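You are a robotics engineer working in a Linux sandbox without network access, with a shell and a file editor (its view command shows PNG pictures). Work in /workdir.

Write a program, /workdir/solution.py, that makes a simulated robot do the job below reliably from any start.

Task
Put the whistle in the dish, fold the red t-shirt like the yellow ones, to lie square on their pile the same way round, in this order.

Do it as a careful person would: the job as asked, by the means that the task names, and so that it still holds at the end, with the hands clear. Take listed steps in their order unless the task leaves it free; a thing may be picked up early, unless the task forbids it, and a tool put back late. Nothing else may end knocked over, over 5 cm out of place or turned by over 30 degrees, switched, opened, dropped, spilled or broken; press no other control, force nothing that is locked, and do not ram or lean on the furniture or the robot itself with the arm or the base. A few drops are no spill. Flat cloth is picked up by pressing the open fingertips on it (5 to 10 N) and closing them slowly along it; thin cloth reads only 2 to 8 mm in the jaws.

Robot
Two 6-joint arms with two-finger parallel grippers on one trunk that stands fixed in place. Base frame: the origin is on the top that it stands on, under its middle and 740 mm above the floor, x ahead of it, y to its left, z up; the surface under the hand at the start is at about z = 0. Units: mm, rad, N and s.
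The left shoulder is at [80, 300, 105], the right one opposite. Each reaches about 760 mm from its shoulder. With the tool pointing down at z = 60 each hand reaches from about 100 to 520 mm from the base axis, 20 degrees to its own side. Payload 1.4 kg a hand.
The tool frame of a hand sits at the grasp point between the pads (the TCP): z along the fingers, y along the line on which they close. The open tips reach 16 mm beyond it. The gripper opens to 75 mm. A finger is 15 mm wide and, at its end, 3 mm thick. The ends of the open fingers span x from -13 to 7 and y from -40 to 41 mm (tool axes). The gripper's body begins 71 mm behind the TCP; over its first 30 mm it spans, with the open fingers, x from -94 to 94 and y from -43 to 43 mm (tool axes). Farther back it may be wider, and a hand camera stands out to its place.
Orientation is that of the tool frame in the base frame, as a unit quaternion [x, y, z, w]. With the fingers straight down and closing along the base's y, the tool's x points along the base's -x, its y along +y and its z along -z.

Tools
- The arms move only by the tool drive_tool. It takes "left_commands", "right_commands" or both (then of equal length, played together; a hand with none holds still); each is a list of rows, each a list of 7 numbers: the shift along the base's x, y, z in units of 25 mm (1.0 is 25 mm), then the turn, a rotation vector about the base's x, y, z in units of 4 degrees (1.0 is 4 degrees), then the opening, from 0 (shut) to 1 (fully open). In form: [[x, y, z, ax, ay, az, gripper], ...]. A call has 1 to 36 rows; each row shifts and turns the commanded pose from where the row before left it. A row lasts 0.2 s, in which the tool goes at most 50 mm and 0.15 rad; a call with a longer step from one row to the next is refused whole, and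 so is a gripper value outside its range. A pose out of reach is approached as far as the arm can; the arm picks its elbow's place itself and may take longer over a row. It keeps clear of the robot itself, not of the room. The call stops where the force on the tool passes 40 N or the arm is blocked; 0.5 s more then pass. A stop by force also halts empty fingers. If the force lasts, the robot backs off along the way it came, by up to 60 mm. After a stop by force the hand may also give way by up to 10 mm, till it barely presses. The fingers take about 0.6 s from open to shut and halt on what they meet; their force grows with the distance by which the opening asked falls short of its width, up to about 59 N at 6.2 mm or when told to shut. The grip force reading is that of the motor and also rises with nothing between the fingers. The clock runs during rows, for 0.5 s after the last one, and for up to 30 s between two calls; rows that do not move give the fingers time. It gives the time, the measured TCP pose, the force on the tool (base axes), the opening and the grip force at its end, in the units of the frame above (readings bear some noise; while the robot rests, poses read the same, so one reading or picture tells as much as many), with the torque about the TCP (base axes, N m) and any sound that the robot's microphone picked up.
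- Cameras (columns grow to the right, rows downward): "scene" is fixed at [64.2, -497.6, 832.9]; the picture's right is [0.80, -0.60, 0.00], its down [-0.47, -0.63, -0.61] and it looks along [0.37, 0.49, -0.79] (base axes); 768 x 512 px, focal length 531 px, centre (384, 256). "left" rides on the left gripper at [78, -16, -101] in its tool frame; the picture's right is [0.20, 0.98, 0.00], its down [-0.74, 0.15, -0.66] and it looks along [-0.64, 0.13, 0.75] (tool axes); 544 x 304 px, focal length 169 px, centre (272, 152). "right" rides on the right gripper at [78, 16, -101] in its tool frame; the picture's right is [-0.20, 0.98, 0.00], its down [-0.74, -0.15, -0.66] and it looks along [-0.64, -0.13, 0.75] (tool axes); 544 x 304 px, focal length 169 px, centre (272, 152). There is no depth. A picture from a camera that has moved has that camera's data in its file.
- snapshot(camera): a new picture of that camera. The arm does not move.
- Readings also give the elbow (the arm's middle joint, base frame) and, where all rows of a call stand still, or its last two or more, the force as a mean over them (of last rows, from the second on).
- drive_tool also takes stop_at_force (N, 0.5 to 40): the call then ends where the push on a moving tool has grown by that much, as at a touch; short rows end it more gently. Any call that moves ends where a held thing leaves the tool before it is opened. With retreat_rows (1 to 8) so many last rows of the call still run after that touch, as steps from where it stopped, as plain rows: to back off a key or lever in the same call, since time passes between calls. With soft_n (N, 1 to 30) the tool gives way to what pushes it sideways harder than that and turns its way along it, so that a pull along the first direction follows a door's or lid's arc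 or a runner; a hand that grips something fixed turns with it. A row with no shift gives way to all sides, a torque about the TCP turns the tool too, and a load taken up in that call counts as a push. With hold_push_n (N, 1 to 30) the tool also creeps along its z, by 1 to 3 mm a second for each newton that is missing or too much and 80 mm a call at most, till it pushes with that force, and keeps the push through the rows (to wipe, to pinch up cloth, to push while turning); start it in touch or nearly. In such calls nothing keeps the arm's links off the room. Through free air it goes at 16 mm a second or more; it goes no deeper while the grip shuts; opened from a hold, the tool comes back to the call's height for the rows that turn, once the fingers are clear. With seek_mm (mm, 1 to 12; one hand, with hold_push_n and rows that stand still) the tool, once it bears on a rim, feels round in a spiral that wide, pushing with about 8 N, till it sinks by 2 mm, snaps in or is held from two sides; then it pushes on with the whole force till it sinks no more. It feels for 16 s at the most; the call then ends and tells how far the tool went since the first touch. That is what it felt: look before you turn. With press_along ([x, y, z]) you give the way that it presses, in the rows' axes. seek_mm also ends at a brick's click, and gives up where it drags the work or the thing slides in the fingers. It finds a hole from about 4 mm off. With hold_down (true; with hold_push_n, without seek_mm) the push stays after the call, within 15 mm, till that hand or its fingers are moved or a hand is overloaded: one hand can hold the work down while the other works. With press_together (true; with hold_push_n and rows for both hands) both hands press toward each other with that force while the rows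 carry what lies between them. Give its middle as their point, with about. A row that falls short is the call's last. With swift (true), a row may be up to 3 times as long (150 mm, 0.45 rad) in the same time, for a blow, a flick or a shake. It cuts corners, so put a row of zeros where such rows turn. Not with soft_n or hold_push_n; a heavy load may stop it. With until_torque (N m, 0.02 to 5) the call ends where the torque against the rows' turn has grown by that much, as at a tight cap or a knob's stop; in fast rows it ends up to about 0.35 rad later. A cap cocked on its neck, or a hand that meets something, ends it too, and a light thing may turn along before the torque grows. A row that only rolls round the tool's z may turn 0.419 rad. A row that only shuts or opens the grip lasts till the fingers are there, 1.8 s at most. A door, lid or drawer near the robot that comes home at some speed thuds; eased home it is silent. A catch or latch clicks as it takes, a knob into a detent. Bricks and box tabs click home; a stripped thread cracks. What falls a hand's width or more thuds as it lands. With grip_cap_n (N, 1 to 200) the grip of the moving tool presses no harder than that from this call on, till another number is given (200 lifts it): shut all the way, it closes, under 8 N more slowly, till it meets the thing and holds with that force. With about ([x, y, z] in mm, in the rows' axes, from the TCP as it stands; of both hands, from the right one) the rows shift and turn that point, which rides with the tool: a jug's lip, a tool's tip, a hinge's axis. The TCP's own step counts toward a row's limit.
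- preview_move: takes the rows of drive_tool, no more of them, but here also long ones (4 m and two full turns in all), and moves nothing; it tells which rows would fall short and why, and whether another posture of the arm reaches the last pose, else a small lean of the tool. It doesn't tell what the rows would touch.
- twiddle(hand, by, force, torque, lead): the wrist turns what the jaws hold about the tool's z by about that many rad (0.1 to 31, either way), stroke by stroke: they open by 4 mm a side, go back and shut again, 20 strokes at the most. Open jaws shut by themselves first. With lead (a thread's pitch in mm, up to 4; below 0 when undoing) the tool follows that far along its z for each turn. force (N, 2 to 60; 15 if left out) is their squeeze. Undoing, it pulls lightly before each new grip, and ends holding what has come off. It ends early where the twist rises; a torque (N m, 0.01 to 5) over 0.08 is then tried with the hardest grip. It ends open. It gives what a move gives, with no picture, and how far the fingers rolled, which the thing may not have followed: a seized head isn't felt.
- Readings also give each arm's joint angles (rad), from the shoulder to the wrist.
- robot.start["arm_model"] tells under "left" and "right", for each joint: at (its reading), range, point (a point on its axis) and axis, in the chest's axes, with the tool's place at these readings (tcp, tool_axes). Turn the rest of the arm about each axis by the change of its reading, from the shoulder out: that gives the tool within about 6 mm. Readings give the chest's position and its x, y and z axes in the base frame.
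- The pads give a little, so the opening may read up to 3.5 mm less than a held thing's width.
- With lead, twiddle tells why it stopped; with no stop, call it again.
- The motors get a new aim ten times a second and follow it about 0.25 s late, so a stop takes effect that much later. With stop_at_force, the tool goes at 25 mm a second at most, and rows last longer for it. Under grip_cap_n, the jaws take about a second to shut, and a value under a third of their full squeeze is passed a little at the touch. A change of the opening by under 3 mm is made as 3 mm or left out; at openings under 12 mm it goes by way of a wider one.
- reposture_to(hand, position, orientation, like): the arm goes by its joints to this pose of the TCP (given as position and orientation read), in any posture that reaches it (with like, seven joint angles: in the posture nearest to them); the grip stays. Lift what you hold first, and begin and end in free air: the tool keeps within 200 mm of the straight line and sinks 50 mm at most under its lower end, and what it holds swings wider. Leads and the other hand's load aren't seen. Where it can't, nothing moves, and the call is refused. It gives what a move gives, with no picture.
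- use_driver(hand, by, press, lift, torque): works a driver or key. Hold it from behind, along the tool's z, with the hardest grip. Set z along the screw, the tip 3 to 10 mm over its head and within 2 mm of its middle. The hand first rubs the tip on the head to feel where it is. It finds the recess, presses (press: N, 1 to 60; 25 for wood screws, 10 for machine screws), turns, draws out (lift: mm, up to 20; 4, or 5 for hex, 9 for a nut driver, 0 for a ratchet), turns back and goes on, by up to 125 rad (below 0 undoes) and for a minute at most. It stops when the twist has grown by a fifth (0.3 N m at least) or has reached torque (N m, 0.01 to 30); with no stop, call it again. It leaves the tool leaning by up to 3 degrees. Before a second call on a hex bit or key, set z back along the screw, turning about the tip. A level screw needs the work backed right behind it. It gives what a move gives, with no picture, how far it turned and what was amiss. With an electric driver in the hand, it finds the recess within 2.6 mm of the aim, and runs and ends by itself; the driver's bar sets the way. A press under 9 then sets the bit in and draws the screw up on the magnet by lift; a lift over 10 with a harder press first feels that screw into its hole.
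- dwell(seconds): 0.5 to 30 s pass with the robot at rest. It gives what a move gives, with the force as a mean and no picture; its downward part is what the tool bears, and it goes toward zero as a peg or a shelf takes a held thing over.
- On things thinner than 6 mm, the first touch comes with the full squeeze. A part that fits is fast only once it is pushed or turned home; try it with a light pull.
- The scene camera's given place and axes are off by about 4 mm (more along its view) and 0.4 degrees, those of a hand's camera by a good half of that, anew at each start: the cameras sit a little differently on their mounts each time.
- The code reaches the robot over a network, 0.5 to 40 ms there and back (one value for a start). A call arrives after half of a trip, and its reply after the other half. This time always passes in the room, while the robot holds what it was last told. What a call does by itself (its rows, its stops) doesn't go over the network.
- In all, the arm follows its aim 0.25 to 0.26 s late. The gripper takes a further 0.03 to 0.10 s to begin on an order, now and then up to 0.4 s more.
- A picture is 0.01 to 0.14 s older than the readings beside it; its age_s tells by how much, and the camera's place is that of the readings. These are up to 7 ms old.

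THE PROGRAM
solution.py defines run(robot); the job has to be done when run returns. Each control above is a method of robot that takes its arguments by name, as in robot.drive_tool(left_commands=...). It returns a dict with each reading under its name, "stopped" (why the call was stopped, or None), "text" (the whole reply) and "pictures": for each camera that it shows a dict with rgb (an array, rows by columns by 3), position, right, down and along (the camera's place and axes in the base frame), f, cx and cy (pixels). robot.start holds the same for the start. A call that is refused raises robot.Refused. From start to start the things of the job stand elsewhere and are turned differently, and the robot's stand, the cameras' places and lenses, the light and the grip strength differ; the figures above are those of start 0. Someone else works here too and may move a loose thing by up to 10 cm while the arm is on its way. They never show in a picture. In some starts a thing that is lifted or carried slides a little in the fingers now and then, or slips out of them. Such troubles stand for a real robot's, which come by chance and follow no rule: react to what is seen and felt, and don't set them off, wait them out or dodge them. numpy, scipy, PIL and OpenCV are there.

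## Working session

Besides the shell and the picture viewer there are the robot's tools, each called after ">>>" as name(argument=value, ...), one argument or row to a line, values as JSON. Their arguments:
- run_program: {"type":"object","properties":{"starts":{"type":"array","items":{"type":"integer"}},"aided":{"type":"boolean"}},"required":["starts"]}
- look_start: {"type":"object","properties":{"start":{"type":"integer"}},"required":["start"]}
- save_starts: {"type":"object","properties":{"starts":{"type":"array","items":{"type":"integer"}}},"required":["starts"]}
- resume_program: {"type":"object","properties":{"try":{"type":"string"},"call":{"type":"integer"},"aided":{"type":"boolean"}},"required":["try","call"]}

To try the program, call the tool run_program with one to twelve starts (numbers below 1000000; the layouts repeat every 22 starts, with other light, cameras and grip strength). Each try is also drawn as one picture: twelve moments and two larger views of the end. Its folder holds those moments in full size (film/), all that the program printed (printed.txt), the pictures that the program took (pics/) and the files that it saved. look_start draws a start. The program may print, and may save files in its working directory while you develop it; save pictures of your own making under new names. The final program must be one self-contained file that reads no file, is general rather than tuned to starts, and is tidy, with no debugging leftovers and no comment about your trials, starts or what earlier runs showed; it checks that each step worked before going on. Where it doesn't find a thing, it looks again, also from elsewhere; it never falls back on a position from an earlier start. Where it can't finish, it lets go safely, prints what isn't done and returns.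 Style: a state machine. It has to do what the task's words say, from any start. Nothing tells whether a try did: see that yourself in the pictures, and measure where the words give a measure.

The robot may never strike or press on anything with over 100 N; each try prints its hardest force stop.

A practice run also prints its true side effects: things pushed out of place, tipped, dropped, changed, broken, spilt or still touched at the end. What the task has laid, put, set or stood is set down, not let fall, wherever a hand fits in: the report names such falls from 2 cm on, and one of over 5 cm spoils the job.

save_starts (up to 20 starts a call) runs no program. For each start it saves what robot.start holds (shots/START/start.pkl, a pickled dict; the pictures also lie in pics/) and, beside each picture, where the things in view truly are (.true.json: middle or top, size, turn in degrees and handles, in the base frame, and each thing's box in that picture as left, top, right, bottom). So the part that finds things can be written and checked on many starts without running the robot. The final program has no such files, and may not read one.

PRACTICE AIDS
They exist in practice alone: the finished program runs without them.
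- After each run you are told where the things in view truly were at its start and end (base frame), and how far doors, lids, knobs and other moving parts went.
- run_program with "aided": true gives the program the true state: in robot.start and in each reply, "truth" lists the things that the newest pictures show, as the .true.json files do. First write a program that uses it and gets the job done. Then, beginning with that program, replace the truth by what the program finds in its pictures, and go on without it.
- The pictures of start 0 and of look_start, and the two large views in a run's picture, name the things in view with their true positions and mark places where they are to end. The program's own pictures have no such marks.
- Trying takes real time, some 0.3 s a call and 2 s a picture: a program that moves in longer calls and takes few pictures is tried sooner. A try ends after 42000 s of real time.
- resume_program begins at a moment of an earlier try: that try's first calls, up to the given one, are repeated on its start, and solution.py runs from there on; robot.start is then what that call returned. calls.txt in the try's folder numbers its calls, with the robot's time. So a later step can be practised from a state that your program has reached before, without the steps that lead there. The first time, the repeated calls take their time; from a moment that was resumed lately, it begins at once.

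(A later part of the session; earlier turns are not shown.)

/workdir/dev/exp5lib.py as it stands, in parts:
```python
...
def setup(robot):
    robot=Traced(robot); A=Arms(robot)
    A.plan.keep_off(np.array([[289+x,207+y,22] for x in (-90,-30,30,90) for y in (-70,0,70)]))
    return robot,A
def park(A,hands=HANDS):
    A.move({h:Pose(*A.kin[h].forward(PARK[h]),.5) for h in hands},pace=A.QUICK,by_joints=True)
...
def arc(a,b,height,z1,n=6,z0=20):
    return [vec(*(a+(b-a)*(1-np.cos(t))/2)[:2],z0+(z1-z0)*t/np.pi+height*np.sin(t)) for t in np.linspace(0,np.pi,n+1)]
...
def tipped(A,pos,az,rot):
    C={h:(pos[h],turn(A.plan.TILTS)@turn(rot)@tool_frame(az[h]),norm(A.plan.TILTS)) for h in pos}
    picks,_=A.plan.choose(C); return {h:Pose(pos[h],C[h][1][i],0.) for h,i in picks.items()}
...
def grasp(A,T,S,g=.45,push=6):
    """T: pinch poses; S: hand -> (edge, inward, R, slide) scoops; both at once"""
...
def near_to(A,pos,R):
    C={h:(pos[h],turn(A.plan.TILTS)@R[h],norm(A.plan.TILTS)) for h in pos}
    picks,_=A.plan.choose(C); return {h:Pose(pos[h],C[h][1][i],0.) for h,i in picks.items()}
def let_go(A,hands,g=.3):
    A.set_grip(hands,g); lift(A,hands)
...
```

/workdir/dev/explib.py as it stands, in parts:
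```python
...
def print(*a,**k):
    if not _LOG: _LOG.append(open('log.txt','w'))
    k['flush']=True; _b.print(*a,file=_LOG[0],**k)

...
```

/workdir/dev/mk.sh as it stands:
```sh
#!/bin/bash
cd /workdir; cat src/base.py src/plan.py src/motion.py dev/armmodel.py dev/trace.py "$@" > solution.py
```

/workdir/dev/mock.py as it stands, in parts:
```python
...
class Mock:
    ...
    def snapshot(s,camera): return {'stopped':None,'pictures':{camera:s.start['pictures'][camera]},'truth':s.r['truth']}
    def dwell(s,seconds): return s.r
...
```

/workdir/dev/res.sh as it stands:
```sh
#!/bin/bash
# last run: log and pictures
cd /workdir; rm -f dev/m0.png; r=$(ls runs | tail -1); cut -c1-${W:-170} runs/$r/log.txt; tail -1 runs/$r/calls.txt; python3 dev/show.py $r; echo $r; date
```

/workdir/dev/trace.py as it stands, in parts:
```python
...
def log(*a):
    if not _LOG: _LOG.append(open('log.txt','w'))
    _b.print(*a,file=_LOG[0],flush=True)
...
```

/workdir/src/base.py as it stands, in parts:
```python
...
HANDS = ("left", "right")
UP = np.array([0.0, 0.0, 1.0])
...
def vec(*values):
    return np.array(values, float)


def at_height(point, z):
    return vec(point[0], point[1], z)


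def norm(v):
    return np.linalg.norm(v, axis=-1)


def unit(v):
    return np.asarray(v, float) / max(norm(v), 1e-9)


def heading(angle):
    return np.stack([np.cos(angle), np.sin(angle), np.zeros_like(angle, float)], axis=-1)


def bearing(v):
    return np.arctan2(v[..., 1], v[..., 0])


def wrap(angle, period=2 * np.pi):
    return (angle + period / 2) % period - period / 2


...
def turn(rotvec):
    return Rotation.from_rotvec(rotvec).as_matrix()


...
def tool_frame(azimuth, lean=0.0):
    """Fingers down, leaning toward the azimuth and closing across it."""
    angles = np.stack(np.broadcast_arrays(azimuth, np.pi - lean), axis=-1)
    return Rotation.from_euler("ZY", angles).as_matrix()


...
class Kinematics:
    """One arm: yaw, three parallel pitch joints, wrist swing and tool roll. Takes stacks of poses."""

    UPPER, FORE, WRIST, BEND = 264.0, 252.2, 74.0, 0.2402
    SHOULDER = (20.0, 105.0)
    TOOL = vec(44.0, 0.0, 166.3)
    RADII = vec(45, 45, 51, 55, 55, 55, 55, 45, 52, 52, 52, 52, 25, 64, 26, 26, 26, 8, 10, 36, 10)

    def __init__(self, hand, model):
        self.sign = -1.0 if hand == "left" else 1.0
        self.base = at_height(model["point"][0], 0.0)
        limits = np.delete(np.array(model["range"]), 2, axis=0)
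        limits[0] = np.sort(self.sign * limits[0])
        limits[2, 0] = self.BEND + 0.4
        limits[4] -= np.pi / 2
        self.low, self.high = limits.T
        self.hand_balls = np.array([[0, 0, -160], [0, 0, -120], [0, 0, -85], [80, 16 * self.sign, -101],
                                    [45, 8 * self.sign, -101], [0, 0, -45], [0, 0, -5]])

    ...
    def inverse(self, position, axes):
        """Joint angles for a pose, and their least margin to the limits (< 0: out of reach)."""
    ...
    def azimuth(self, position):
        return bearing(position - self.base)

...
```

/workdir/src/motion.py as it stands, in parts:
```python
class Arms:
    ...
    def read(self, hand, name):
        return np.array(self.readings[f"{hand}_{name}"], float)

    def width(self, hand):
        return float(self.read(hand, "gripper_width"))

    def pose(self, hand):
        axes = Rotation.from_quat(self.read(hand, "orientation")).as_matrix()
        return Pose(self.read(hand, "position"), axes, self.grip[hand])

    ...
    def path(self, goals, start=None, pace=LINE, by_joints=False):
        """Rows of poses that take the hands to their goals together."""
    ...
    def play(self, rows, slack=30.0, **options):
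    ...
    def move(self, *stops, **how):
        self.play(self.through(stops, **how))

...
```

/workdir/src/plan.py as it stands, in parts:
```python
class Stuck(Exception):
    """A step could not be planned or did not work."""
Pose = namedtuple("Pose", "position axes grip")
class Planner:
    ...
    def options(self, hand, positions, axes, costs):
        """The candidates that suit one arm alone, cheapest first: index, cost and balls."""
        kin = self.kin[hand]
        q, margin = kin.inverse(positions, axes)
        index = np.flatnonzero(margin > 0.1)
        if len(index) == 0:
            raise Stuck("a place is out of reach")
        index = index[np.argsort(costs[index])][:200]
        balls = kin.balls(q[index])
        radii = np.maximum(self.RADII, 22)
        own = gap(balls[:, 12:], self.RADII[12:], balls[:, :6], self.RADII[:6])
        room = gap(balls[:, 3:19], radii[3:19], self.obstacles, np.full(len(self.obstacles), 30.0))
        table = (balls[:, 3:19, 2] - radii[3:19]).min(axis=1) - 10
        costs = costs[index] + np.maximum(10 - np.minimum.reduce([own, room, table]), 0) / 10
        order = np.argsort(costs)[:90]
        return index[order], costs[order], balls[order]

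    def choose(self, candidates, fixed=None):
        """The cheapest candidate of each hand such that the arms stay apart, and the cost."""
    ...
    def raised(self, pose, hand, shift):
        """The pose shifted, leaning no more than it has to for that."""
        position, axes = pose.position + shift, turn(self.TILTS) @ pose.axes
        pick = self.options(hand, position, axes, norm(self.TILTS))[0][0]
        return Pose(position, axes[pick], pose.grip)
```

```bash
cd /workdir; cat dev/show.py dev/util.py dev/trace.py dev/mock.py dev/lib.py; ls runs/029_start4 runs/029_start4/pics | head -40; tail -3 runs/029_start4/calls.txt
```

```text
import sys; sys.path.insert(0,'/workdir/dev')
from util import *
# raw scene pictures while holding, rectified when the hands are free
run=sys.argv[1]; fs=sorted(glob.glob(f'/workdir/runs/{run}/pics/*_scene.png'))
if fs[0].endswith('000_scene.png'): fs=fs[1:]
st=[json.load(open(f)) for f in sorted(glob.glob(f'/workdir/runs/{run}/state_*.json'))]; st=[s for s in st if s['camera']=='scene']
fs=fs[-len(st):]; ims=[]; box=eval(os.environ.get('BOX','(80,620,-560,90)'))
for f,s in zip(fs,st):
    c=load_pic(f)
    if min(s['left_gripper_width'],s['right_gripper_width'])<20: ims.append(cv2.resize(c['rgb'][:,30:-120,::-1],(500,415),interpolation=cv2.INTER_AREA))
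    else: ims.append(cv2.resize(top(c,z=float(os.environ.get('Z',10)),x0=box[0],x1=box[1],y0=box[2],y1=box[3],res=(box[3]-box[2])/500),(500,415)))
montage(ims,min(3,len(ims)),'/workdir/dev/m0.png',1,[os.path.basename(f)[:3] for f in fs])
import pickle, json, numpy as np, cv2, sys, glob, os
sys.path.insert(0,'/workdir/dev')
from montage import montage
def load_pic(path):
    c=json.load(open(path[:-4]+'.json'))
    c={k:(np.array(v) if isinstance(v,list) else v) for k,v in c.items()}
    c['rgb']=cv2.imread(path)[:,:,::-1].copy()
    return c
def project(c,P):
    d=np.asarray(P,float)-c['position']
    z=d@c['along']
    return np.stack([c['cx']+c['f']*(d@c['right'])/z, c['cy']+c['f']*(d@c['down'])/z],-1), z
def top(c,z=0,x0=-100,x1=700,y0=-900,y1=550,res=2.0,grid=True):
    xs=np.arange(x1,x0,-res); ys=np.arange(y1,y0,-res)
    X,Y=np.meshgrid(xs,ys,indexing='ij')
    uv,d=project(c,np.stack([X,Y,np.full_like(X,z)],-1))
    uv[d<=1]=-10
    im=cv2.remap(c['rgb'][:,:,::-1],(uv[...,0]-.5).astype('f4'),(uv[...,1]-.5).astype('f4'),cv2.INTER_CUBIC)
    im=np.ascontiguousarray(im)
    if grid:
        for x in range(int(np.ceil(x0/100))*100,int(x1),100):
            for y in range(int(np.ceil(y0/100))*100,int(y1),100):
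                p=(int((y1-y)/res),int((x1-x)/res)); cv2.drawMarker(im,p,(0,255,0),cv2.MARKER_CROSS,5,1)
            cv2.putText(im,str(x),(0,int((x1-x)/res)),0,0.35,(0,255,255),1)
        for y in range(int(np.ceil(y0/100))*100,int(y1),100):
            cv2.putText(im,str(y),(int((y1-y)/res)-10,10),0,0.35,(0,255,255),1)
    return im

# ---- development only: logs every call and saves the readings with each picture
import time as _time, builtins as _b, json as _json, pickle as _pickle
_LOG=[]
def log(*a):
    if not _LOG: _LOG.append(open('log.txt','w'))
    _b.print(*a,file=_LOG[0],flush=True)
class Traced:
    def __init__(self,robot):
        self.r=robot; self.start=dict(robot.start); self.Refused=robot.Refused; self.w0=_time.time(); self.n=0; self.shots=0
        if 'left_position' not in self.start: self.start.update(robot.dwell(seconds=0.5))
        self.start.setdefault('arm_model',ARM_MODEL); self.last=self.start; self.truth=self.start.get('truth')
    def __getattr__(self,name):
        def call(**k):
            r=getattr(self.r,name)(**k); self.n+=1
            if r.get('truth'): self.truth=r['truth']
            if name=='preview_move':
                if 'short' in r['text']: log('   preview:',r['text'].replace('\n',' / ')[:200])
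            elif name=='snapshot':
                self.shots+=1
                _json.dump({k_:v for k_,v in self.last.items() if k_ not in ('pictures','text','arm_model','truth')}|{'truth':self.truth,'camera':k['camera']},open(f'state_{self.shots:03d}.json','w'))
                s=self.shirt()
                log(f"[{self.n}] snap {self.shots} {k['camera']}",{a:s[a] for a in ('own_corners','neck','lies_open','top_z') if a in s} if s and k['camera']=='scene' else '')
            else:
                self.last=r; hs=[h for h in HANDS if h+'_commands' in k] or HANDS
                extra=[l[:160] for l in r['text'].split('\n') if not l.startswith(('left_','right_','time','chest')) and 'joints allow' not in l]
                log(f"[{self.n}] w{_time.time()-self.w0:.0f} t{r['time']}",*[f"| {h[0]} {np.round(r[h+'_position']).astype(int).tolist()} F{np.round(r[h+'_force']).astype(int).tolist()} w{r[h+'_gripper_width']} g{r[h+'_grip_force']:.0f}" for h in hs],r['stopped'] or '',*extra)
            return r
        return call
    def shirt(self):
        for t in self.truth or []:
            if t['name']=='red t-shirt': return t
"""Kinematics-only stand-in for the robot, to catch errors before a slow run."""
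import pickle, json, sys, numpy as np, importlib.util, os
from scipy.spatial.transform import Rotation
sys.path[:0]=['/workdir/src','/workdir/dev']
from base import Kinematics
from armmodel import ARM_MODEL
KIN={h:Kinematics(h,ARM_MODEL[h]) for h in ('left','right')}
class Refused(Exception): pass
class Mock:
    Refused=Refused
    def __init__(s,i,hook=None):
        s.start=pickle.load(open(f'/workdir/shots/{i}/start.pkl','rb'))
        s.start['truth']=json.load(open(f'/workdir/shots/{i}/pics/000_scene.true.json'))['things']
        s.r={k:v for k,v in s.start.items()}; s.hook=hook; s.pre={}
    def drive_tool(s,left_commands=None,right_commands=None,swift=False,**kw):
        r=dict(s.r)
        if left_commands and right_commands: assert len(left_commands)==len(right_commands)
        for h,rows in (('left',left_commands),('right',right_commands)):
            if not rows: continue
            assert 1<=len(rows)<=36
            p=np.array(r[h+'_position'],float); R=Rotation.from_quat(r[h+'_orientation'])
            p[2]-=s.pre.pop(h,0)
            if kw.get('hold_push_n'): s.pre[h]=16
            for row in rows:
                d=np.array(row[:3])*25; rv=np.radians(np.array(row[3:6])*4); f=3 if swift else 1
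                assert np.linalg.norm(d)<=50*f and np.linalg.norm(rv)<=.15*f and 0<=row[6]<=1,(d,rv)
                p=p+d; R=Rotation.from_rotvec(rv)*R
                q,mg=KIN[h].inverse(p,R.as_matrix())
                if mg<0 and (q[2]<.45 or np.delete(np.minimum(q-KIN[h].low,KIN[h].high-q),2).min()<0): print('MOCK unreachable',h,p.round(),q.round(2))
            q=q.copy(); q[[0,4,5]]*=KIN[h].sign; q[4]+=np.pi/2; r[h+'_joint angles']=list(np.insert(q,2,0))
            r[h+'_position']=list(map(float,p.round(1))); r[h+'_orientation']=list(map(float,R.as_quat())); r[h+'_gripper_width']=max(3,75*row[6]); r[h+'_grip_force']=15 if row[6]==0 else 0
        r['time']=round(r['time']+.5+.2*len(rows or left_commands),1); r['pictures']={}
        r['stopped']=None; r['text']=''; s.r=r
        if s.hook: s.hook(s)
        return s.r
    def snapshot(s,camera): return {'stopped':None,'pictures':{camera:s.start['pictures'][camera]},'truth':s.r['truth']}
    def dwell(s,seconds): return s.r
    def preview_move(s,**k): return {'text':'ok'}
if __name__=='__main__':
    spec=importlib.util.spec_from_file_location('sol','/workdir/solution.py'); m=importlib.util.module_from_spec(spec); spec.loader.exec_module(m)
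    os.makedirs('/tmp/mock',exist_ok=True); os.chdir('/tmp/mock')
    def hook(s):
        for h in ('left','right'):
            p=s.r[h+'_position']
            if s.r[h+'_grip_force']>3 and p[2]>400:
                for t in s.r['truth']:
                    if t['name']=='red t-shirt': t['own_corners']=[[p[0],p[1],p[2]],[p[0],p[1],p[2]-350],[p[0],p[1],p[2]-450],[p[0],p[1],p[2]-550]]
    for i in sys.argv[1:]:
        print('=== start',i); m.run(Mock(int(i),hook))
    print(open('log.txt').read())
import sys; sys.path.insert(0,'/workdir/dev')
from util import *
for _f in ('src/base.py','src/plan.py','src/motion.py','dev/armmodel.py'): exec(open('/workdir/'+_f).read())
runs/029_start4:
calls.txt
film
film.png
log.txt
pics
printed.txt
solution.py
state_001.json

runs/029_start4/pics:
091_scene.json
091_scene.png
70 107.8 s drive_tool
71 107.8 s snapshot
72 108.9 s dwell
```

View /workdir/dev/m0.png

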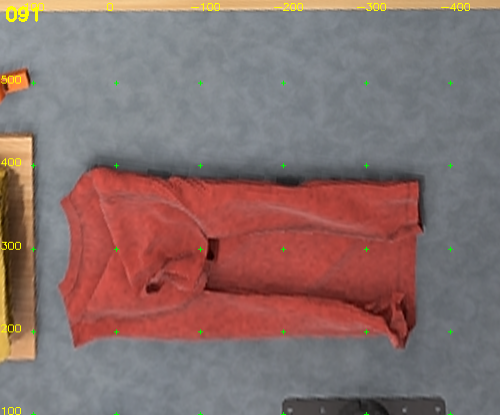

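```bash
cd /workdir; cat >> dev/exp5lib.py <<'EOF'
def plan_scoop(A,edges,inward,g=.5,start=12,best=.72,flips=(0,np.pi),later=None):
    tilt,lean,dev,flip=[a.ravel() for a in np.meshgrid(np.radians(np.arange(10,46,5)),np.radians(np.arange(-25,26,5)),np.radians(np.arange(-30,31,15)),flips)]
    C={};D={};S={}
    for h,e in edges.items():
        b=bearing(inward[h])+dev; d=heading(b)
        R=turn(np.cross(d,UP)*tilt[:,None])@tool_frame(b+np.pi/2+flip,lean)
        side=R[:,:,1]*np.sign(-np.einsum('ij,ij->i',R[:,:,1],d))[:,None]
        P=vec(*e[:2],8)-start*d-16*R[:,:,2]-side*(g*37.5+1.5)
        kin=A.kin[h]
        cost=2*np.abs(tilt-best)+np.abs(lean)+np.abs(dev)+.15*np.abs(kin.inverse(P,R)[0][:,5])+(kin.inverse(P+60*UP,R)[1]<.05)*.3+(kin.inverse(P+40*d,R)[1]<.05)*.6
        if later: cost+=.5*np.maximum(np.abs(wrap(b+np.pi/2+flip+later[h][1]-kin.azimuth(later[h][0])))-1.75,0)
        C[h]=(P,R,cost); D[h]=d
    picks,cost=A.plan.choose(C)
    log('scoop',round(cost,2),{h:np.degrees([tilt[k],lean[k],dev[k],flip[k]]).round() for h,k in picks.items()})
    return {h:(edges[h][:2],D[h][k],C[h][1][k],36) for h,k in picks.items()},{h:bearing(D[h][k])+np.pi/2+flip[k] for h,k in picks.items()}
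def hem_over(A,edge,goal,height=90,n=8):
    Y=vec(0,1,0); h='right'
    S,az=plan_scoop(A,{h:vec(*edge,0)},{h:Y})
    grasp(A,{},S,push=5)
    a=at_height(A.pose(h).position,0); b=vec(*goal,0)
    P=arc(a,b,height,32,n=n,z0=30)
    stops=[tipped(A,{h:P[k]},az,vec(.7-1.3*k/n,0,0)) for k in range(1,n+1)]
    A.play(A.path(stops[0]),slack=80); A.move(*stops[1:4],pace=(35,.14)); A.robot.snapshot(camera='scene')
    A.move(*stops[4:],pace=(35,.14))
    let_go(A,[h]); park(A,[h]); A.robot.snapshot(camera='scene')
EOF
cat > dev/exp5.py <<'EOF'
def run(robot):
    robot,A=setup(robot)
    hem_over(A,(275,-358),(282,22))
    robot.dwell(seconds=.5)
EOF
dev/mk.sh dev/exp5lib.py dev/exp5.py; python3 dev/mock.py 4 | cut -c1-200
```

```text
=== start 4
scoop 0.24 {'right': array([ 40.,   5.,   0., 180.])}
[1] w0 t1.1 | r [274, -365, 93] F[0, 0, 0] w37.5 g0  
[2] w0 t2.6 | r [274, -365, 33] F[0, 0, 0] w37.5 g0  
[3] w0 t5.7 | r [274, -343, 21] F[0, 0, 0] w3 g15  
[4] w0 t6.6 | r [274, -329, 61] F[0, 0, 0] w3 g15  
[5] w0 t8.5 | r [278, -161, 121] F[0, 0, 0] w3 g15  
[6] snap 1 scene {'own_corners': [[405.0, -331.0, 36.0], [426.0, -384.0, 1.0], [391.0, -445.0, 1.0], [363.0, -290.0, 15.0]], 'neck': [341.0, -391.0, 2.0], 'lies_open': 0.2, 'top_z': 85.0}
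[7] w0 t10.8 | r [282, 22, 32] F[0, 0, 0] w3 g15  
[8] w0 t11.5 | r [282, 22, 32] F[0, 0, 0] w22.5 g0  
[9] w0 t12.6 | r [278, 30, 106] F[0, 0, 0] w22.5 g0  
[10] w0 t14.9 | r [197, -514, 443] F[0, 0, 0] w37.5 g0  
[11] snap 2 scene {'own_corners': [[405.0, -331.0, 36.0], [426.0, -384.0, 1.0], [391.0, -445.0, 1.0], [363.0, -290.0, 15.0]], 'neck': [341.0, -391.0, 2.0], 'lies_open': 0.2, 'top_z': 85.0}
[12] w0 t14.9 | l [397, 295, 112] F[0, 0, -1] w75.0 g0 | r [197, -514, 443] F[0, 0, 0] w37.5 g0  
```

>>> resume_program(
  try="029_start4",
  call=72,
  aided=true,
)

```text
start 4: the program ran to its end; ended at 130 s after 12 calls; force stops 0; side effects: none; picture: runs/030_start4/film.png
truly, at the start (base frame, mm): whistle middle [488.0, 130.0, 11.0], turned 105.0 degrees; dish top [506.0, 265.0, 4.0], turned -18.0 degrees; red t-shirt middle [401.0, -391.0, 28.0], its own corners (two of the hem, then the upper outer ends) [[405.0, -331.0, 36.0], [426.0, -384.0, 1.0], [391.0, -445.0, 1.0], [363.0, -290.0, 15.0]], the middle of its top edge [341.0, -391.0, 2.0], 20% lying open; dish middle [506.0, 265.0, 9.0], turned -18.0 degrees; folded yellow t-shirt middle [289.0, 207.0, 39.0], turned 91.0 degrees; folded yellow t-shirt middle [285.0, 209.0, 18.0], turned 90.0 degrees; laundry board middle [288.0, 208.0, 4.0], turned 91.0 degrees
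truly, at the end (base frame, mm): whistle middle [488.0, 130.0, 11.0], turned 105.0 degrees; dish top [506.0, 265.0, 4.0], turned -18.0 degrees; red t-shirt middle [284.0, -63.0, 14.0], its own corners (two of the hem, then the upper outer ends) [[301.0, 4.0, 40.0], [203.0, 13.0, 13.0], [322.0, -24.0, 5.0], [268.0, -19.0, 22.0]], the middle of its top edge [287.0, 56.0, 2.0], 30% lying open
```

```bash
cd /workdir; W=200 Z=10 BOX="(100,500,-330,150)" dev/res.sh
```

```text
scoop 0.24 {'right': array([ 40.,   5.,   0., 180.])}
[1] w1 t110.8 | r [276, -368, 92] F[1, -1, 0] w37.3 g0 
[2] w4 t112.4 | r [271, -362, 34] F[-1, -1, 1] w37.3 g0 
[3] w21 t115.5 | r [271, -336, 24] F[0, 1, 5] w1.9 g58 
[4] w26 t116.5 | r [270, -324, 66] F[-1, 0, 0] w1.9 g58 
[5] w36 t118.2 | r [275, -157, 123] F[-2, -1, -2] w1.8 g58 
[6] snap 1 scene {'own_corners': [[270.0, -194.0, 94.0], [253.0, -226.0, 66.0], [322.0, -24.0, 7.0], [263.0, -32.0, 35.0]], 'neck': [287.0, 55.0, 2.0], 'lies_open': 0.38, 'top_z': 116.0}
[7] w53 t120.4 | r [284, 17, 35] F[-3, -4, -1] w1.8 g58 
[8] w85 t126.0 | r [284, 18, 35] F[0, -1, 0] w22.8 g0 
[9] w92 t127.1 | r [278, 27, 97] F[0, 1, 0] w22.8 g0 
[10] w94 t129.4 | r [200, -513, 451] F[0, 1, 1] w37.8 g0 
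[11] snap 2 scene {'own_corners': [[301.0, 4.0, 40.0], [203.0, 13.0, 13.0], [322.0, -24.0, 5.0], [268.0, -19.0, 22.0]], 'neck': [287.0, 56.0, 2.0], 'lies_open': 0.3, 'top_z': 56.0}
[12] w95 t130.5 | l [193, 515, 450] F[2, 0, -1] w37.8 g0 | r [199, -514, 452] F[1, 0, -1] w37.8 g0 
84 130.5 s dwell
030_start4
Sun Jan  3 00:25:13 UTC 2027
```

View /workdir/dev/m0.png

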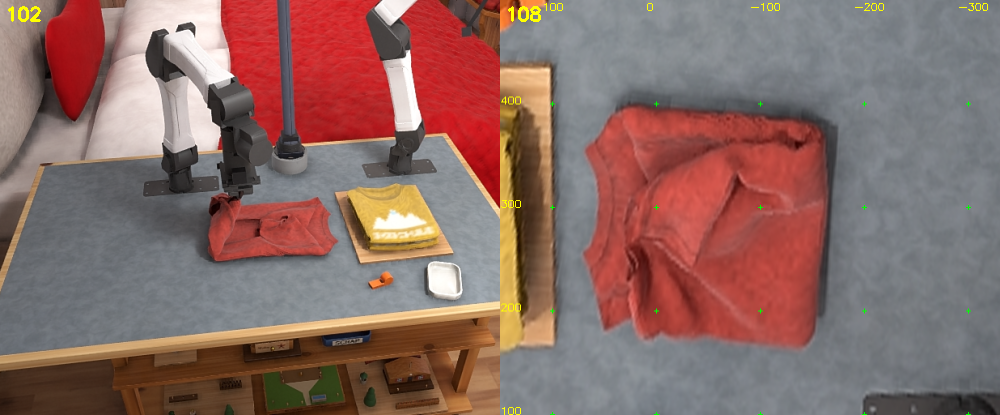

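```bash
cd /workdir; cat >> dev/exp5lib.py <<'EOF'
def air_fold(A,pl,pr,inward,x0,yc,L=395,hem=200,step=40):
    pl,pr=vec(*pl,0),vec(*pr,0); d=pl-pr; a0=bearing(d); tw=wrap(np.pi/2-a0); w=norm(d)/2+3
    S,az=plan_scoop(A,{'left':pl,'right':pr},{h:inward for h in HANDS},later={h:(vec(x0+100,yc+s*w,0),tw) for h,s in (('left',1),('right',-1))})
    grasp(A,{},S,push=5)
    c0=at_height((A.pose('left').position+A.pose('right').position)/2,30)
    def both(c,s,rot=vec(0,0,0)):
        return tipped(A,{'left':c+heading(a0+tw*s)*w,'right':c-heading(a0+tw*s)*w},{h:az[h]+tw*s for h in HANDS},rot)
    t=np.cross(inward,UP)
    top=c0+inward*150+UP*(L+25)
    A.play(A.path(both(c0+40*UP+10*inward,0,.6*t)),slack=80)
    A.move(both(c0+200*UP+70*inward,0,.2*t),both(top,0),pace=(step,.14)); A.robot.snapshot(camera='scene')
    a=vec(x0-20,yc,L+35)
    A.move(*[both(top+(a-top)*s,s) for s in (.33,.66,1)],pace=(30,.12)); A.robot.snapshot(camera='scene')
    b=vec(x0+hem+15,yc,L-hem+10); c=vec(x0+hem-(L-hem)+5,yc,42)
    A.move(*[both(a+(b-a)*s,1) for s in (.33,.66,1)],pace=(step,.14)); A.robot.snapshot(camera='scene')
    A.move(*[both(b+(c-b)*s+UP*20*np.sin(np.pi*s),1,vec(0,-.6*s,0)) for s in (.25,.5,.75,1)],pace=(step,.14))
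    let_go(A,HANDS); park(A); A.robot.snapshot(camera='scene')
EOF
cat > dev/exp5.py <<'EOF'
def run(robot):
    robot,A=setup(robot)
    air_fold(A,(203,52),(357,45),vec(0,-1,0),265,-110)
    robot.dwell(seconds=.5)
EOF
dev/mk.sh dev/exp5lib.py dev/exp5.py; python3 dev/mock.py 4 | cut -c1-150
```

```text
=== start 4
scoop 1.91 {'left': array([40.,  0.,  0.,  0.]), 'right': array([10., 10.,  0.,  0.])}
[1] w0 t1.3 | l [203, 59, 93] F[0, 0, -1] w37.5 g0 | r [354, 40, 87] F[0, 0, 0] w37.5 g0  
[2] w0 t2.8 | l [203, 59, 33] F[0, 0, -1] w37.5 g0 | r [354, 40, 27] F[0, 0, 0] w37.5 g0  
[3] w0 t5.9 | l [203, 37, 21] F[0, 0, -1] w3 g15 | r [354, 22, 24] F[0, 0, 0] w3 g15  
[4] w0 t6.8 | l [199, 24, 66] F[0, 0, -1] w3 g15 | r [359, 16, 66] F[0, 0, 0] w3 g15  
[5] w0 t9.7 | l [199, -116, 450] F[0, 0, -1] w3 g15 | r [359, -124, 450] F[0, 0, 0] w3 g15  
[6] snap 1 scene {'own_corners': [[358.6, -123.7, 450.0], [358.6, -123.7, 100.0], [358.6, -123.7, 0.0], [358.6, -123.7, -100.0]], 'neck': [341.0, -391
[7] w0 t14.0 | l [245, -30, 430] F[0, 0, -1] w3 g15 | r [245, -190, 430] F[0, 0, 0] w3 g15  
[8] snap 2 scene {'own_corners': [[245.0, -190.1, 430.0], [245.0, -190.1, 80.0], [245.0, -190.1, -20.0], [245.0, -190.1, -120.0]], 'neck': [341.0, -39
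[9] w0 t16.3 | l [480, -30, 205] F[0, 0, -1] w3 g15 | r [480, -190, 205] F[0, 0, 0] w3 g15  
[10] snap 3 scene {'own_corners': [[245.0, -190.1, 430.0], [245.0, -190.1, 80.0], [245.0, -190.1, -20.0], [245.0, -190.1, -120.0]], 'neck': [341.0, -3
[11] w0 t18.6 | l [275, -30, 42] F[0, 0, -1] w3 g15 | r [275, -190, 42] F[0, 0, 0] w3 g15  
[12] w0 t19.3 | l [275, -30, 42] F[0, 0, -1] w22.5 g0 | r [275, -190, 42] F[0, 0, 0] w22.5 g0  
[13] w0 t20.4 | l [257, -26, 110] F[0, 0, -1] w22.5 g0 | r [258, -190, 112] F[0, 0, 0] w22.5 g0  
[14] w0 t22.7 | l [197, 514, 443] F[0, 0, -1] w37.5 g0 | r [197, -514, 443] F[0, 0, 0] w37.5 g0  
[15] snap 4 scene {'own_corners': [[245.0, -190.1, 430.0], [245.0, -190.1, 80.0], [245.0, -190.1, -20.0], [245.0, -190.1, -120.0]], 'neck': [341.0, -3
[16] w0 t22.7 | l [197, 514, 443] F[0, 0, -1] w37.5 g0 | r [197, -514, 443] F[0, 0, 0] w37.5 g0  
```

```bash
cd /workdir; cat >> dev/exp5lib.py <<'EOF'
def grasp(A,T,S,g=.45,push=6):
    Q={h:p._replace(grip=g) for h,p in T.items()}; side={}; slide={}; follow={}
    for h,(edge,inw,R,depth) in S.items():
        side[h]=R[:,1]*np.sign(-R[:,1]@inw); Q[h]=Pose(vec(*edge,8)-12*inw-16*R[:,2]-side[h]*(.5*37.5+1.5),R,.5)
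        slide[h]=depth*np.clip(-side[h][2]/.5-.25,0,1); follow[h]=(depth-slide[h])*inw+19*side[h]
    A.move({h:A.plan.raised(p,h,60*UP) for h,p in Q.items()},pace=A.QUICK,by_joints=True)
    r=A.path({h:A.plan.raised(p,h,22*UP) for h,p in Q.items()},pace=(25,.14)); r+=A.path(Q,r[-1],pace=(8.1,.14)); A.play(r)
    P={h:A.pose(h) for h in Q}; rows=[P]*3
    for k in range(1,6): rows.append({h:P[h]._replace(position=P[h].position+(S[h][1]*slide[h]*k/5 if h in S else 0)) for h in Q})
    for k in (1,2,3,4,4): rows.append({h:Pose(rows[7][h].position+(follow[h]*k/4 if h in S else vec(.3*k,0,0)),P[h].axes,Q[h].grip*(1-k/4)) for h in Q})
    A.play(rows,hold_push_n=push,press_along=[0,0,-1]); A.preload={h:12 for h in Q}
    if min(A.width(h) for h in Q)<1: log('EMPTY'); raise Stuck('empty')
EOF
dev/mk.sh dev/exp5lib.py dev/exp5.py; python3 dev/mock.py 4 | cut -c1-150 | head -5
```

```text
=== start 4
scoop 1.91 {'left': array([40.,  0.,  0.,  0.]), 'right': array([10., 10.,  0.,  0.])}
[1] w0 t1.3 | l [203, 59, 93] F[0, 0, -1] w37.5 g0 | r [354, 40, 87] F[0, 0, 0] w37.5 g0  
[2] w0 t2.8 | l [203, 59, 33] F[0, 0, -1] w37.5 g0 | r [354, 40, 27] F[0, 0, 0] w37.5 g0  
[3] w0 t5.9 | l [203, 37, 21] F[0, 0, -1] w3 g15 | r [354, 22, 24] F[0, 0, 0] w3 g15  
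```

>>> resume_program(
  try="029_start4",
  call=72,
  aided=true,
)

```text
start 4: the program crashed; ended at 121 s after 5 calls; force stops 0; side effects: ski tee is still touched; picture: runs/031_start4/film.png
truly, at the start (base frame, mm): whistle middle [488.0, 130.0, 11.0], turned 105.0 degrees; dish top [506.0, 265.0, 4.0], turned -18.0 degrees; red t-shirt middle [401.0, -391.0, 28.0], its own corners (two of the hem, then the upper outer ends) [[405.0, -331.0, 36.0], [426.0, -384.0, 1.0], [391.0, -445.0, 1.0], [363.0, -290.0, 15.0]], the middle of its top edge [341.0, -391.0, 2.0], 20% lying open; dish middle [506.0, 265.0, 9.0], turned -18.0 degrees; folded yellow t-shirt middle [289.0, 207.0, 39.0], turned 91.0 degrees; folded yellow t-shirt middle [285.0, 209.0, 18.0], turned 90.0 degrees; laundry board middle [288.0, 208.0, 4.0], turned 91.0 degrees
truly, at the end (base frame, mm): whistle middle [488.0, 130.0, 11.0], turned 105.0 degrees; dish top [506.0, 265.0, 4.0], turned -18.0 degrees; red t-shirt middle [319.0, -121.0, 272.0], its own corners (two of the hem, then the upper outer ends) [[413.0, -148.0, 95.0], [260.0, -146.0, 16.0], [295.0, -147.0, 324.0], [365.0, -134.0, 380.0]], the middle of its top edge [264.0, -120.0, 423.0], 12% lying open
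Traceback (most recent call last):
  File "solution.py", line 630, in run
    air_fold(A,(203,52),(357,45),vec(0,-1,0),265,-110)
    ~~~~~~~~^^^^^^^^^^^^^^^^^^^^^^^^^^^^^^^^^^^^^^^^^^
  File "solution.py", line 609, in air_fold
    A.move(both(c0+200*UP+70*inward,0,.2*t),both(top,0),pace=(step,.14)); A.robot.snapshot(camera='scene')
    ~~~~~~^^^^^^^^^^^^^^^^^^^^^^^^^^^^^^^^^^^^^^^^^^^^^^^^^^^^^^^^^^^^^^
  File "solution.py", line 324, in move
    self.play(self.through(stops, **how))
    ~~~~~~~~~^^^^^^^^^^^^^^^^^^^^^^^^^^^^
  File "solution.py", line 321, in play
    raise Stuck("a hand fell short of its goal")
<run_path>.Stuck: a hand fell short of its goal
```

```bash
cd /workdir; cut -c1-400 runs/031_start4/log.txt; ls runs/031_start4/film
```

```text
scoop 1.91 {'left': array([40.,  0.,  0.,  0.]), 'right': array([10., 10.,  0.,  0.])}
[1] w2 t111.4 | l [209, 60, 96] F[1, 2, 0] w37.7 g0 | r [357, 36, 93] F[-1, -2, 0] w37.3 g0 
[2] w6 t113.1 | l [203, 52, 40] F[-1, 5, 7] w36.6 g0 | r [345, 16, 38] F[-2, -8, 4] w37.3 g0 
[3] w25 t116.2 | l [200, 34, 28] F[-1, 5, 3] w3.1 g58 | r [340, 5, 23] F[2, -2, 4] w1.9 g58 
[4] w35 t117.3 | l [194, 28, 64] F[3, 10, -2] w3.0 g58 | r [341, -9, 68] F[-4, -7, 2] w1.9 g58 
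[5] w64 t120.7 | l [193, -139, 426] F[-3, 7, -10] w2.9 g58 | r [367, -101, 463] F[0, -5, 4] w1.8 g58 
00_108s.png
01_108s.png
02_108s.png
03_116s.png
04_116s.png
05_116s.png
06_116s.png
07_116s.png
08_116s.png
09_121s.png
10_121s.png
11_121s.png
```

View /workdir/runs/031_start4/film.png

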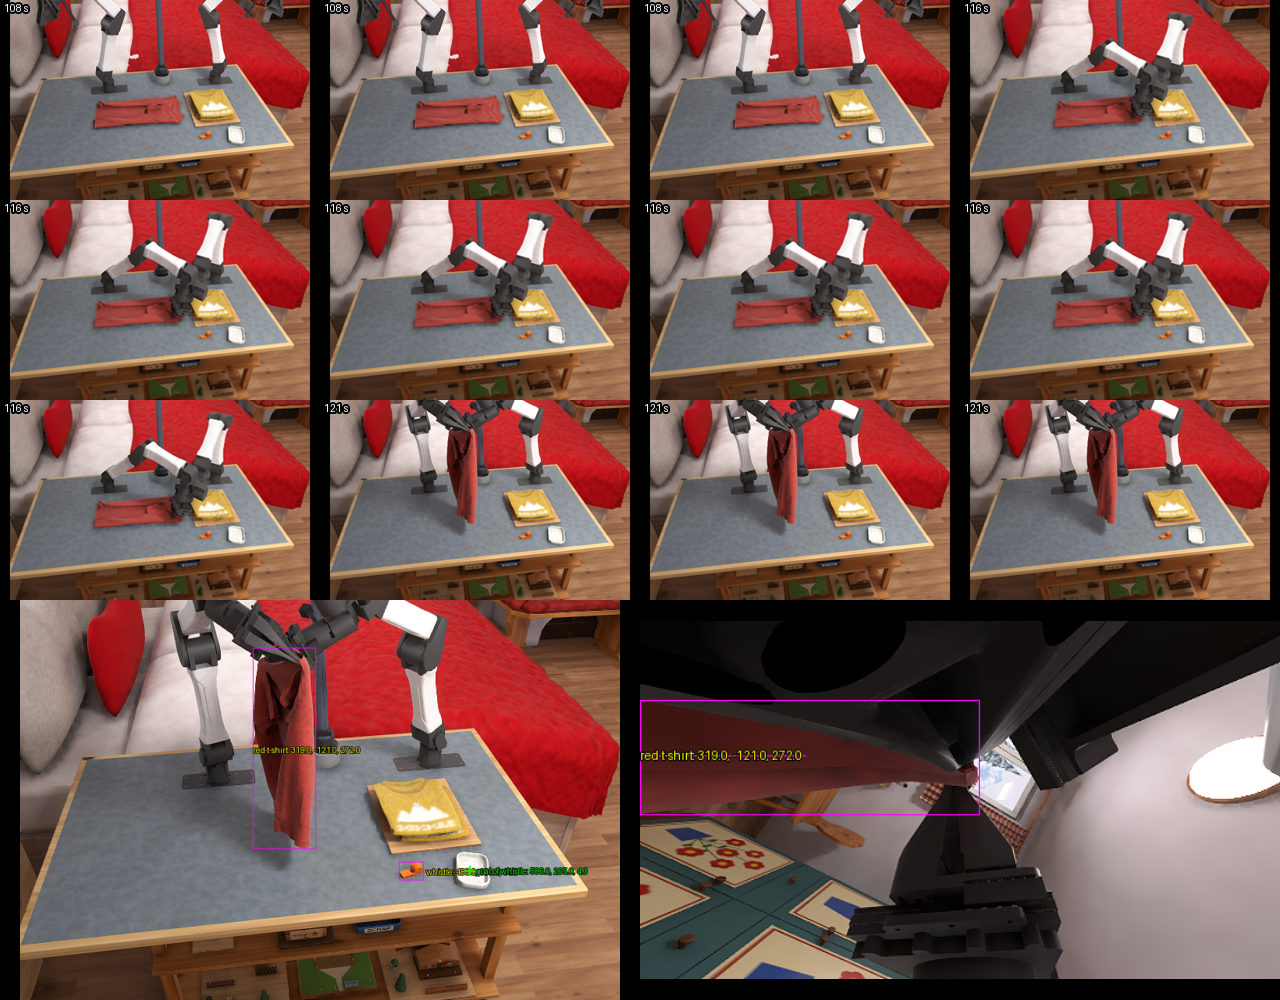

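```bash
cd /workdir; python3 - <<'EOF'
import cv2,numpy as np
a=cv2.imread('runs/031_start4/film/03_116s.png'); print(a.shape)
b=cv2.imread('runs/030_start4/pics/102_scene.png'); print(b.shape)
c=cv2.imread('shots/4/pics/000_scene.png')
h,w=a.shape[:2]
A=cv2.resize(a[int(.1*h):int(.7*h),int(.35*w):int(.85*w)],(640,520),interpolation=cv2.INTER_CUBIC)
C=cv2.resize(c[20:330,150:530],(640,520),interpolation=cv2.INTER_CUBIC)
g=lambda x:(255*(x/255.)**.6).astype('u1')
cv2.imwrite('dev/m1.png',np.hstack([g(A),g(C)]))
EOF
```

```text
(400, 640, 3)
(512, 768, 3)
```

View /workdir/dev/m1.png

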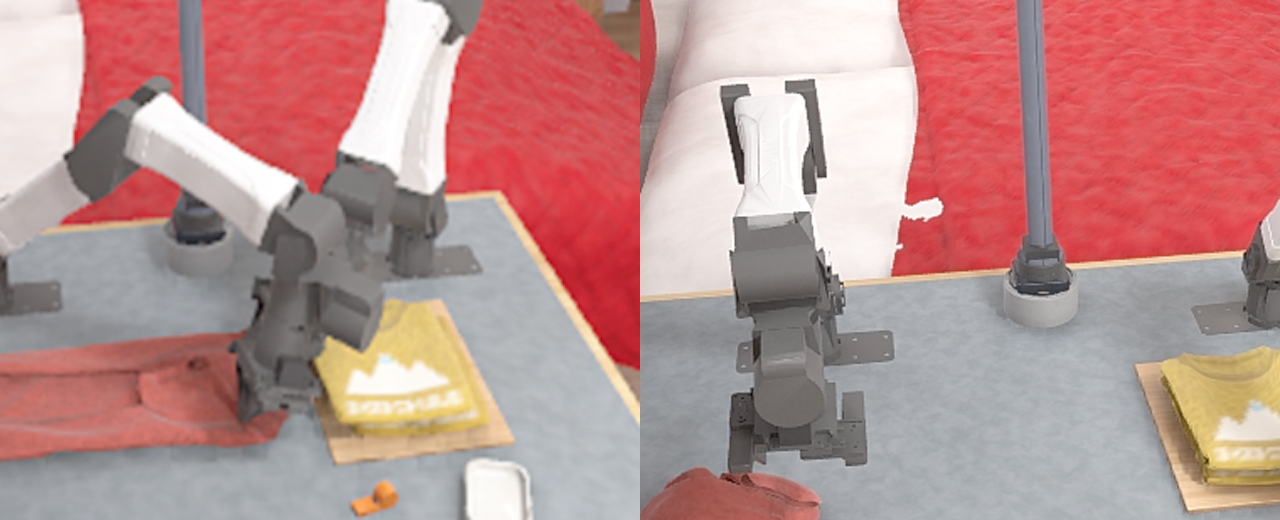

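```bash
cd /workdir; python3 - <<'EOF'
import re
s=open('src/base.py').read()
s=s.replace("RADII = vec(45, 45, 51, 55, 55, 55, 55, 45, 52, 52, 52, 52, 25, 64, 26, 26, 26, 8, 10, 36, 10)",
"RADII = vec(45, 45, 51, 55, 55, 55, 55, 45, 52, 52, 52, 52, 40, 62, 36, 30, 30, 30, 24, 24, 32, 10)")
s=s.replace("""np.array([[0, 0, -160], [0, 0, -120], [0, 0, -85], [80, 16 * self.sign, -101],
                                    [45, 8 * self.sign, -101], [0, 0, -45], [0, 0, -5]])""",
"""np.array([[-58, 0, -103], [-20, 28, -95], [-20, -28, -95], [5, 0, -125],
                                    [76, 16 * self.sign, -104], [40, 8 * self.sign, -104], [-5, 0, -45], [0, 0, -5]])""")
open('src/base.py','w').write(s)
s=open('src/plan.py').read()
s=s.replace("""        radii = np.maximum(self.RADII, 22)
""","""        radii = self.RADII
""").replace("3:19","3:-2")
s=s.replace("balls[:, 12:], self.RADII[12:]","balls[:, 13:], radii[13:]").replace("balls[:, :6], self.RADII[:6]","balls[:, :6], radii[:6]")
open('src/plan.py','w').write(s)
s=open('dev/exp5lib.py').read()
s=s.replace("np.radians(np.arange(10,46,5)),np.radians(np.arange(-25,26,5))","np.radians(np.arange(0,46,5)),np.radians(np.arange(-30,31,5))")
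s=s[:s.index("def air_fold")]+'''def air_fold(A,pl,pr,inward,x0,yc,L=385,hem=200,step=40):
    pl,pr=vec(*pl,0),vec(*pr,0); d=pl-pr; a0=bearing(d); tw=wrap(np.pi/2-a0); w=norm(d)/2-12
    S,az=plan_scoop(A,{'left':pl,'right':pr},{'left':-unit(d),'right':unit(d)},later={h:(vec(x0+100,yc+s*w,0),tw) for h,s in (('left',1),('right',-1))})
    grasp(A,{},S,push=5)
    c0=at_height((A.pose('left').position+A.pose('right').position)/2,30)
    def both(c,s,tip=.5,back=0.):
        e=heading(a0+tw*s)
        return near_to(A,{'left':c+e*w,'right':c-e*w},{h:turn(vec(0,back,0))@turn(np.cross(-k*e,UP)*tip)@tool_frame(az[h]+tw*s) for h,k in (('left',1),('right',-1))})
    top=c0+inward*150+UP*(L+25)
    A.play(A.path(both(c0+40*UP+10*inward,0)),slack=80)
    A.move(both(c0+200*UP+70*inward,0),both(top,0),pace=(step,.14)); A.robot.snapshot(camera='scene')
    a=vec(x0-20,yc,L+35)
    A.move(*[both(top+(a-top)*s,s) for s in (.33,.66,1)],pace=(30,.12)); A.robot.snapshot(camera='scene')
    b=vec(x0+hem+15,yc,L-hem+10); c=vec(x0+hem-(L-hem)+5,yc,42)
    A.move(*[both(a+(b-a)*s,1) for s in (.33,.66,1)],pace=(step,.14)); A.robot.snapshot(camera='scene')
    A.move(*[both(b+(c-b)*s+UP*20*np.sin(np.pi*s),1,.5+.3*s) for s in (.25,.5,.75,1)],pace=(step,.14))
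    let_go(A,HANDS); park(A); A.robot.snapshot(camera='scene')
'''+s[s.rindex("def grasp"):]
open('dev/exp5lib.py','w').write(s)
EOF
cat > dev/exp5.py <<'EOF'
def run(robot):
    robot,A=setup(robot)
    air_fold(A,(186,18),(384,10),vec(0,-1,0),245,-130)
    robot.dwell(seconds=.5)
EOF
dev/mk.sh dev/exp5lib.py dev/exp5.py; python3 dev/mock.py 4 | cut -c1-110
```

```text
=== start 4
scoop 1.55 {'left': array([ 35.,   0.,  15., 180.]), 'right': array([ 40.,  30., -15., 180.])}
[1] w0 t1.7 | l [182, 17, 93] F[0, 0, -1] w37.5 g0 | r [387, 1, 92] F[0, 0, 0] w37.5 g0  
[2] w0 t3.2 | l [182, 17, 33] F[0, 0, -1] w37.5 g0 | r [387, 1, 32] F[0, 0, 0] w37.5 g0  
[3] w0 t6.3 | l [201, 22, 22] F[0, 0, -1] w3 g15 | r [366, 7, 19] F[0, 0, 0] w3 g15  
[4] w0 t7.6 | l [197, 8, 66] F[0, 0, -1] w3 g15 | r [371, 1, 66] F[0, 0, 0] w3 g15  
[5] w0 t10.5 | l [197, -132, 440] F[0, 0, -1] w3 g15 | r [371, -139, 440] F[0, 0, 0] w3 g15  
[6] snap 1 scene {'own_corners': [[370.9, -139.2, 440.0], [370.9, -139.2, 90.0], [370.9, -139.2, -10.0], [370.
[7] w0 t14.4 | l [225, -43, 420] F[0, 0, -1] w3 g15 | r [225, -217, 420] F[0, 0, 0] w3 g15  
[8] snap 2 scene {'own_corners': [[225.0, -217.1, 420.0], [225.0, -217.1, 70.0], [225.0, -217.1, -30.0], [225.
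[9] w0 t16.9 | l [460, -43, 195] F[0, 0, -1] w3 g15 | r [460, -217, 195] F[0, 0, 0] w3 g15  
[10] snap 3 scene {'own_corners': [[225.0, -217.1, 420.0], [225.0, -217.1, 70.0], [225.0, -217.1, -30.0], [225
[11] w0 t19.2 | l [265, -43, 42] F[0, 0, -1] w3 g15 | r [265, -217, 42] F[0, 0, 0] w3 g15  
[12] w0 t19.9 | l [265, -43, 42] F[0, 0, -1] w22.5 g0 | r [265, -217, 42] F[0, 0, 0] w22.5 g0  
[13] w0 t21.0 | l [265, -21, 108] F[0, 0, -1] w22.5 g0 | r [265, -239, 108] F[0, 0, 0] w22.5 g0  
[14] w0 t23.9 | l [197, 514, 443] F[0, 0, -1] w37.5 g0 | r [197, -514, 443] F[0, 0, 0] w37.5 g0  
[15] snap 4 scene {'own_corners': [[225.0, -217.1, 420.0], [225.0, -217.1, 70.0], [225.0, -217.1, -30.0], [225
[16] w0 t23.9 | l [197, 514, 443] F[0, 0, -1] w37.5 g0 | r [197, -514, 443] F[0, 0, 0] w37.5 g0  
```

>>> resume_program(
  try="029_start4",
  call=72,
  aided=true,
)

```text
start 4: the program crashed; ended at 115 s after 3 calls; force stops 1, the hardest at 40 N; side effects: ski tee is still touched; picture: runs/032_start4/film.png
truly, at the start (base frame, mm): whistle middle [488.0, 130.0, 11.0], turned 105.0 degrees; dish top [506.0, 265.0, 4.0], turned -18.0 degrees; red t-shirt middle [401.0, -391.0, 28.0], its own corners (two of the hem, then the upper outer ends) [[405.0, -331.0, 36.0], [426.0, -384.0, 1.0], [391.0, -445.0, 1.0], [363.0, -290.0, 15.0]], the middle of its top edge [341.0, -391.0, 2.0], 20% lying open; dish middle [506.0, 265.0, 9.0], turned -18.0 degrees; folded yellow t-shirt middle [289.0, 207.0, 39.0], turned 91.0 degrees; folded yellow t-shirt middle [285.0, 209.0, 18.0], turned 90.0 degrees; laundry board middle [288.0, 208.0, 4.0], turned 91.0 degrees
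truly, at the end (base frame, mm): whistle middle [488.0, 130.0, 11.0], turned 105.0 degrees; dish top [506.0, 265.0, 4.0], turned -18.0 degrees; red t-shirt middle [283.0, -135.0, 9.0], its own corners (two of the hem, then the upper outer ends) [[319.0, -361.0, 10.0], [215.0, -340.0, 23.0], [323.0, -24.0, 7.0], [266.0, -28.0, 35.0]], the middle of its top edge [289.0, 55.0, 2.0], 52% lying open; folded yellow t-shirt middle [289.0, 207.0, 39.0], turned 91.0 degrees; laundry board middle [288.0, 208.0, 4.0], turned 91.0 degrees; folded yellow t-shirt middle [285.0, 209.0, 18.0], turned 90.0 degrees; dish middle [506.0, 265.0, 9.0], turned -18.0 degrees; handmill base middle [330.0, -100.0, -241.0], turned 90.0 degrees; scrap tin middle [330.0, 100.0, -315.0], turned 90.0 degrees
Traceback (most recent call last):
  File "solution.py", line 630, in run
    air_fold(A,(186,18),(384,10),vec(0,-1,0),245,-130)
    ~~~~~~~~^^^^^^^^^^^^^^^^^^^^^^^^^^^^^^^^^^^^^^^^^^
  File "solution.py", line 602, in air_fold
    grasp(A,{},S,push=5)
    ~~~~~^^^^^^^^^^^^^^^
  File "solution.py", line 626, in grasp
    A.play(rows,hold_push_n=push,press_along=[0,0,-1]); A.preload={h:12 for h in Q}
    ~~~~~~^^^^^^^^^^^^^^^^^^^^^^^^^^^^^^^^^^^^^^^^^^^^
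  File "solution.py", line 319, in play
    raise Stuck(self.readings["stopped"])
<run_path>.Stuck: stopped in row 10 (right hand): the force on the tool passed its limit at 40 N (the readings are from after the stop); the commanded pose is now the measured one
```

```bash
cd /workdir; cut -c1-400 runs/032_start4/log.txt; python3 - <<'EOF'
import cv2,glob,numpy as np
fs=sorted(glob.glob('/workdir/runs/032_start4/film/*'))
im=cv2.imread('/workdir/runs/032_start4/film.png'); cv2.imwrite('/workdir/dev/m1.png',im[600:])
EOF
```

```text
scoop 1.55 {'left': array([ 35.,   0.,  15., 180.]), 'right': array([ 40.,  30., -15., 180.])}
[1] w2 t111.5 | l [184, 13, 99] F[0, 0, 1] w37.8 g0 | r [389, -1, 92] F[-1, 0, 0] w37.3 g0 
[2] w7 t113.0 | l [183, 14, 32] F[0, 0, 1] w37.7 g0 | r [389, 3, 37] F[0, 0, 2] w37.3 g0 
[3] w23 t115.4 | l [213, 23, 24] F[-1, 0, 0] w17.6 g0 | r [370, 10, 30] F[-2, -1, 0] w28.2 g0 stopped in row 10 (right hand): the force on the tool passed its limit at 40 N (the readings are from after the stop); the commanded pose is now the measured one stops so far: 1, the hardest at 40 N stopped in row 10 (right hand): the force on the tool passed its limit at 40 N (the readings are from after
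```

View /workdir/dev/m1.png

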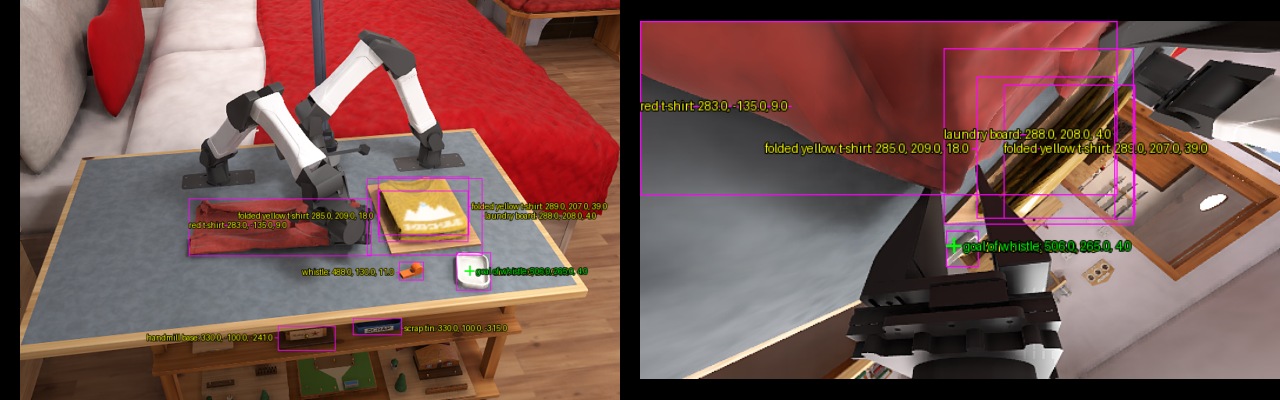

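```bash
cd /workdir; sed -i 's/cost=2\*np.abs(tilt-best)+np.abs(lean)+np.abs(dev)/cost=np.abs(tilt-best)+np.abs(lean)+4*np.maximum(np.abs(lean)-.27,0)+np.abs(dev)/' dev/exp5lib.py; dev/mk.sh dev/exp5lib.py dev/exp5.py; python3 dev/mock.py 4 | cut -c1-110 | head -5
```

```text
=== start 4
scoop 1.43 {'left': array([ 35.,   0.,  15., 180.]), 'right': array([  0.,   5.,   0., 180.])}
[1] w0 t1.7 | l [182, 17, 93] F[0, 0, -1] w37.5 g0 | r [376, 9, 84] F[0, 0, 0] w37.5 g0  
[2] w0 t3.2 | l [182, 17, 33] F[0, 0, -1] w37.5 g0 | r [376, 9, 24] F[0, 0, 0] w37.5 g0  
[3] w0 t6.3 | l [201, 22, 22] F[0, 0, -1] w3 g15 | r [359, 10, 24] F[0, 0, 0] w3 g15  
```

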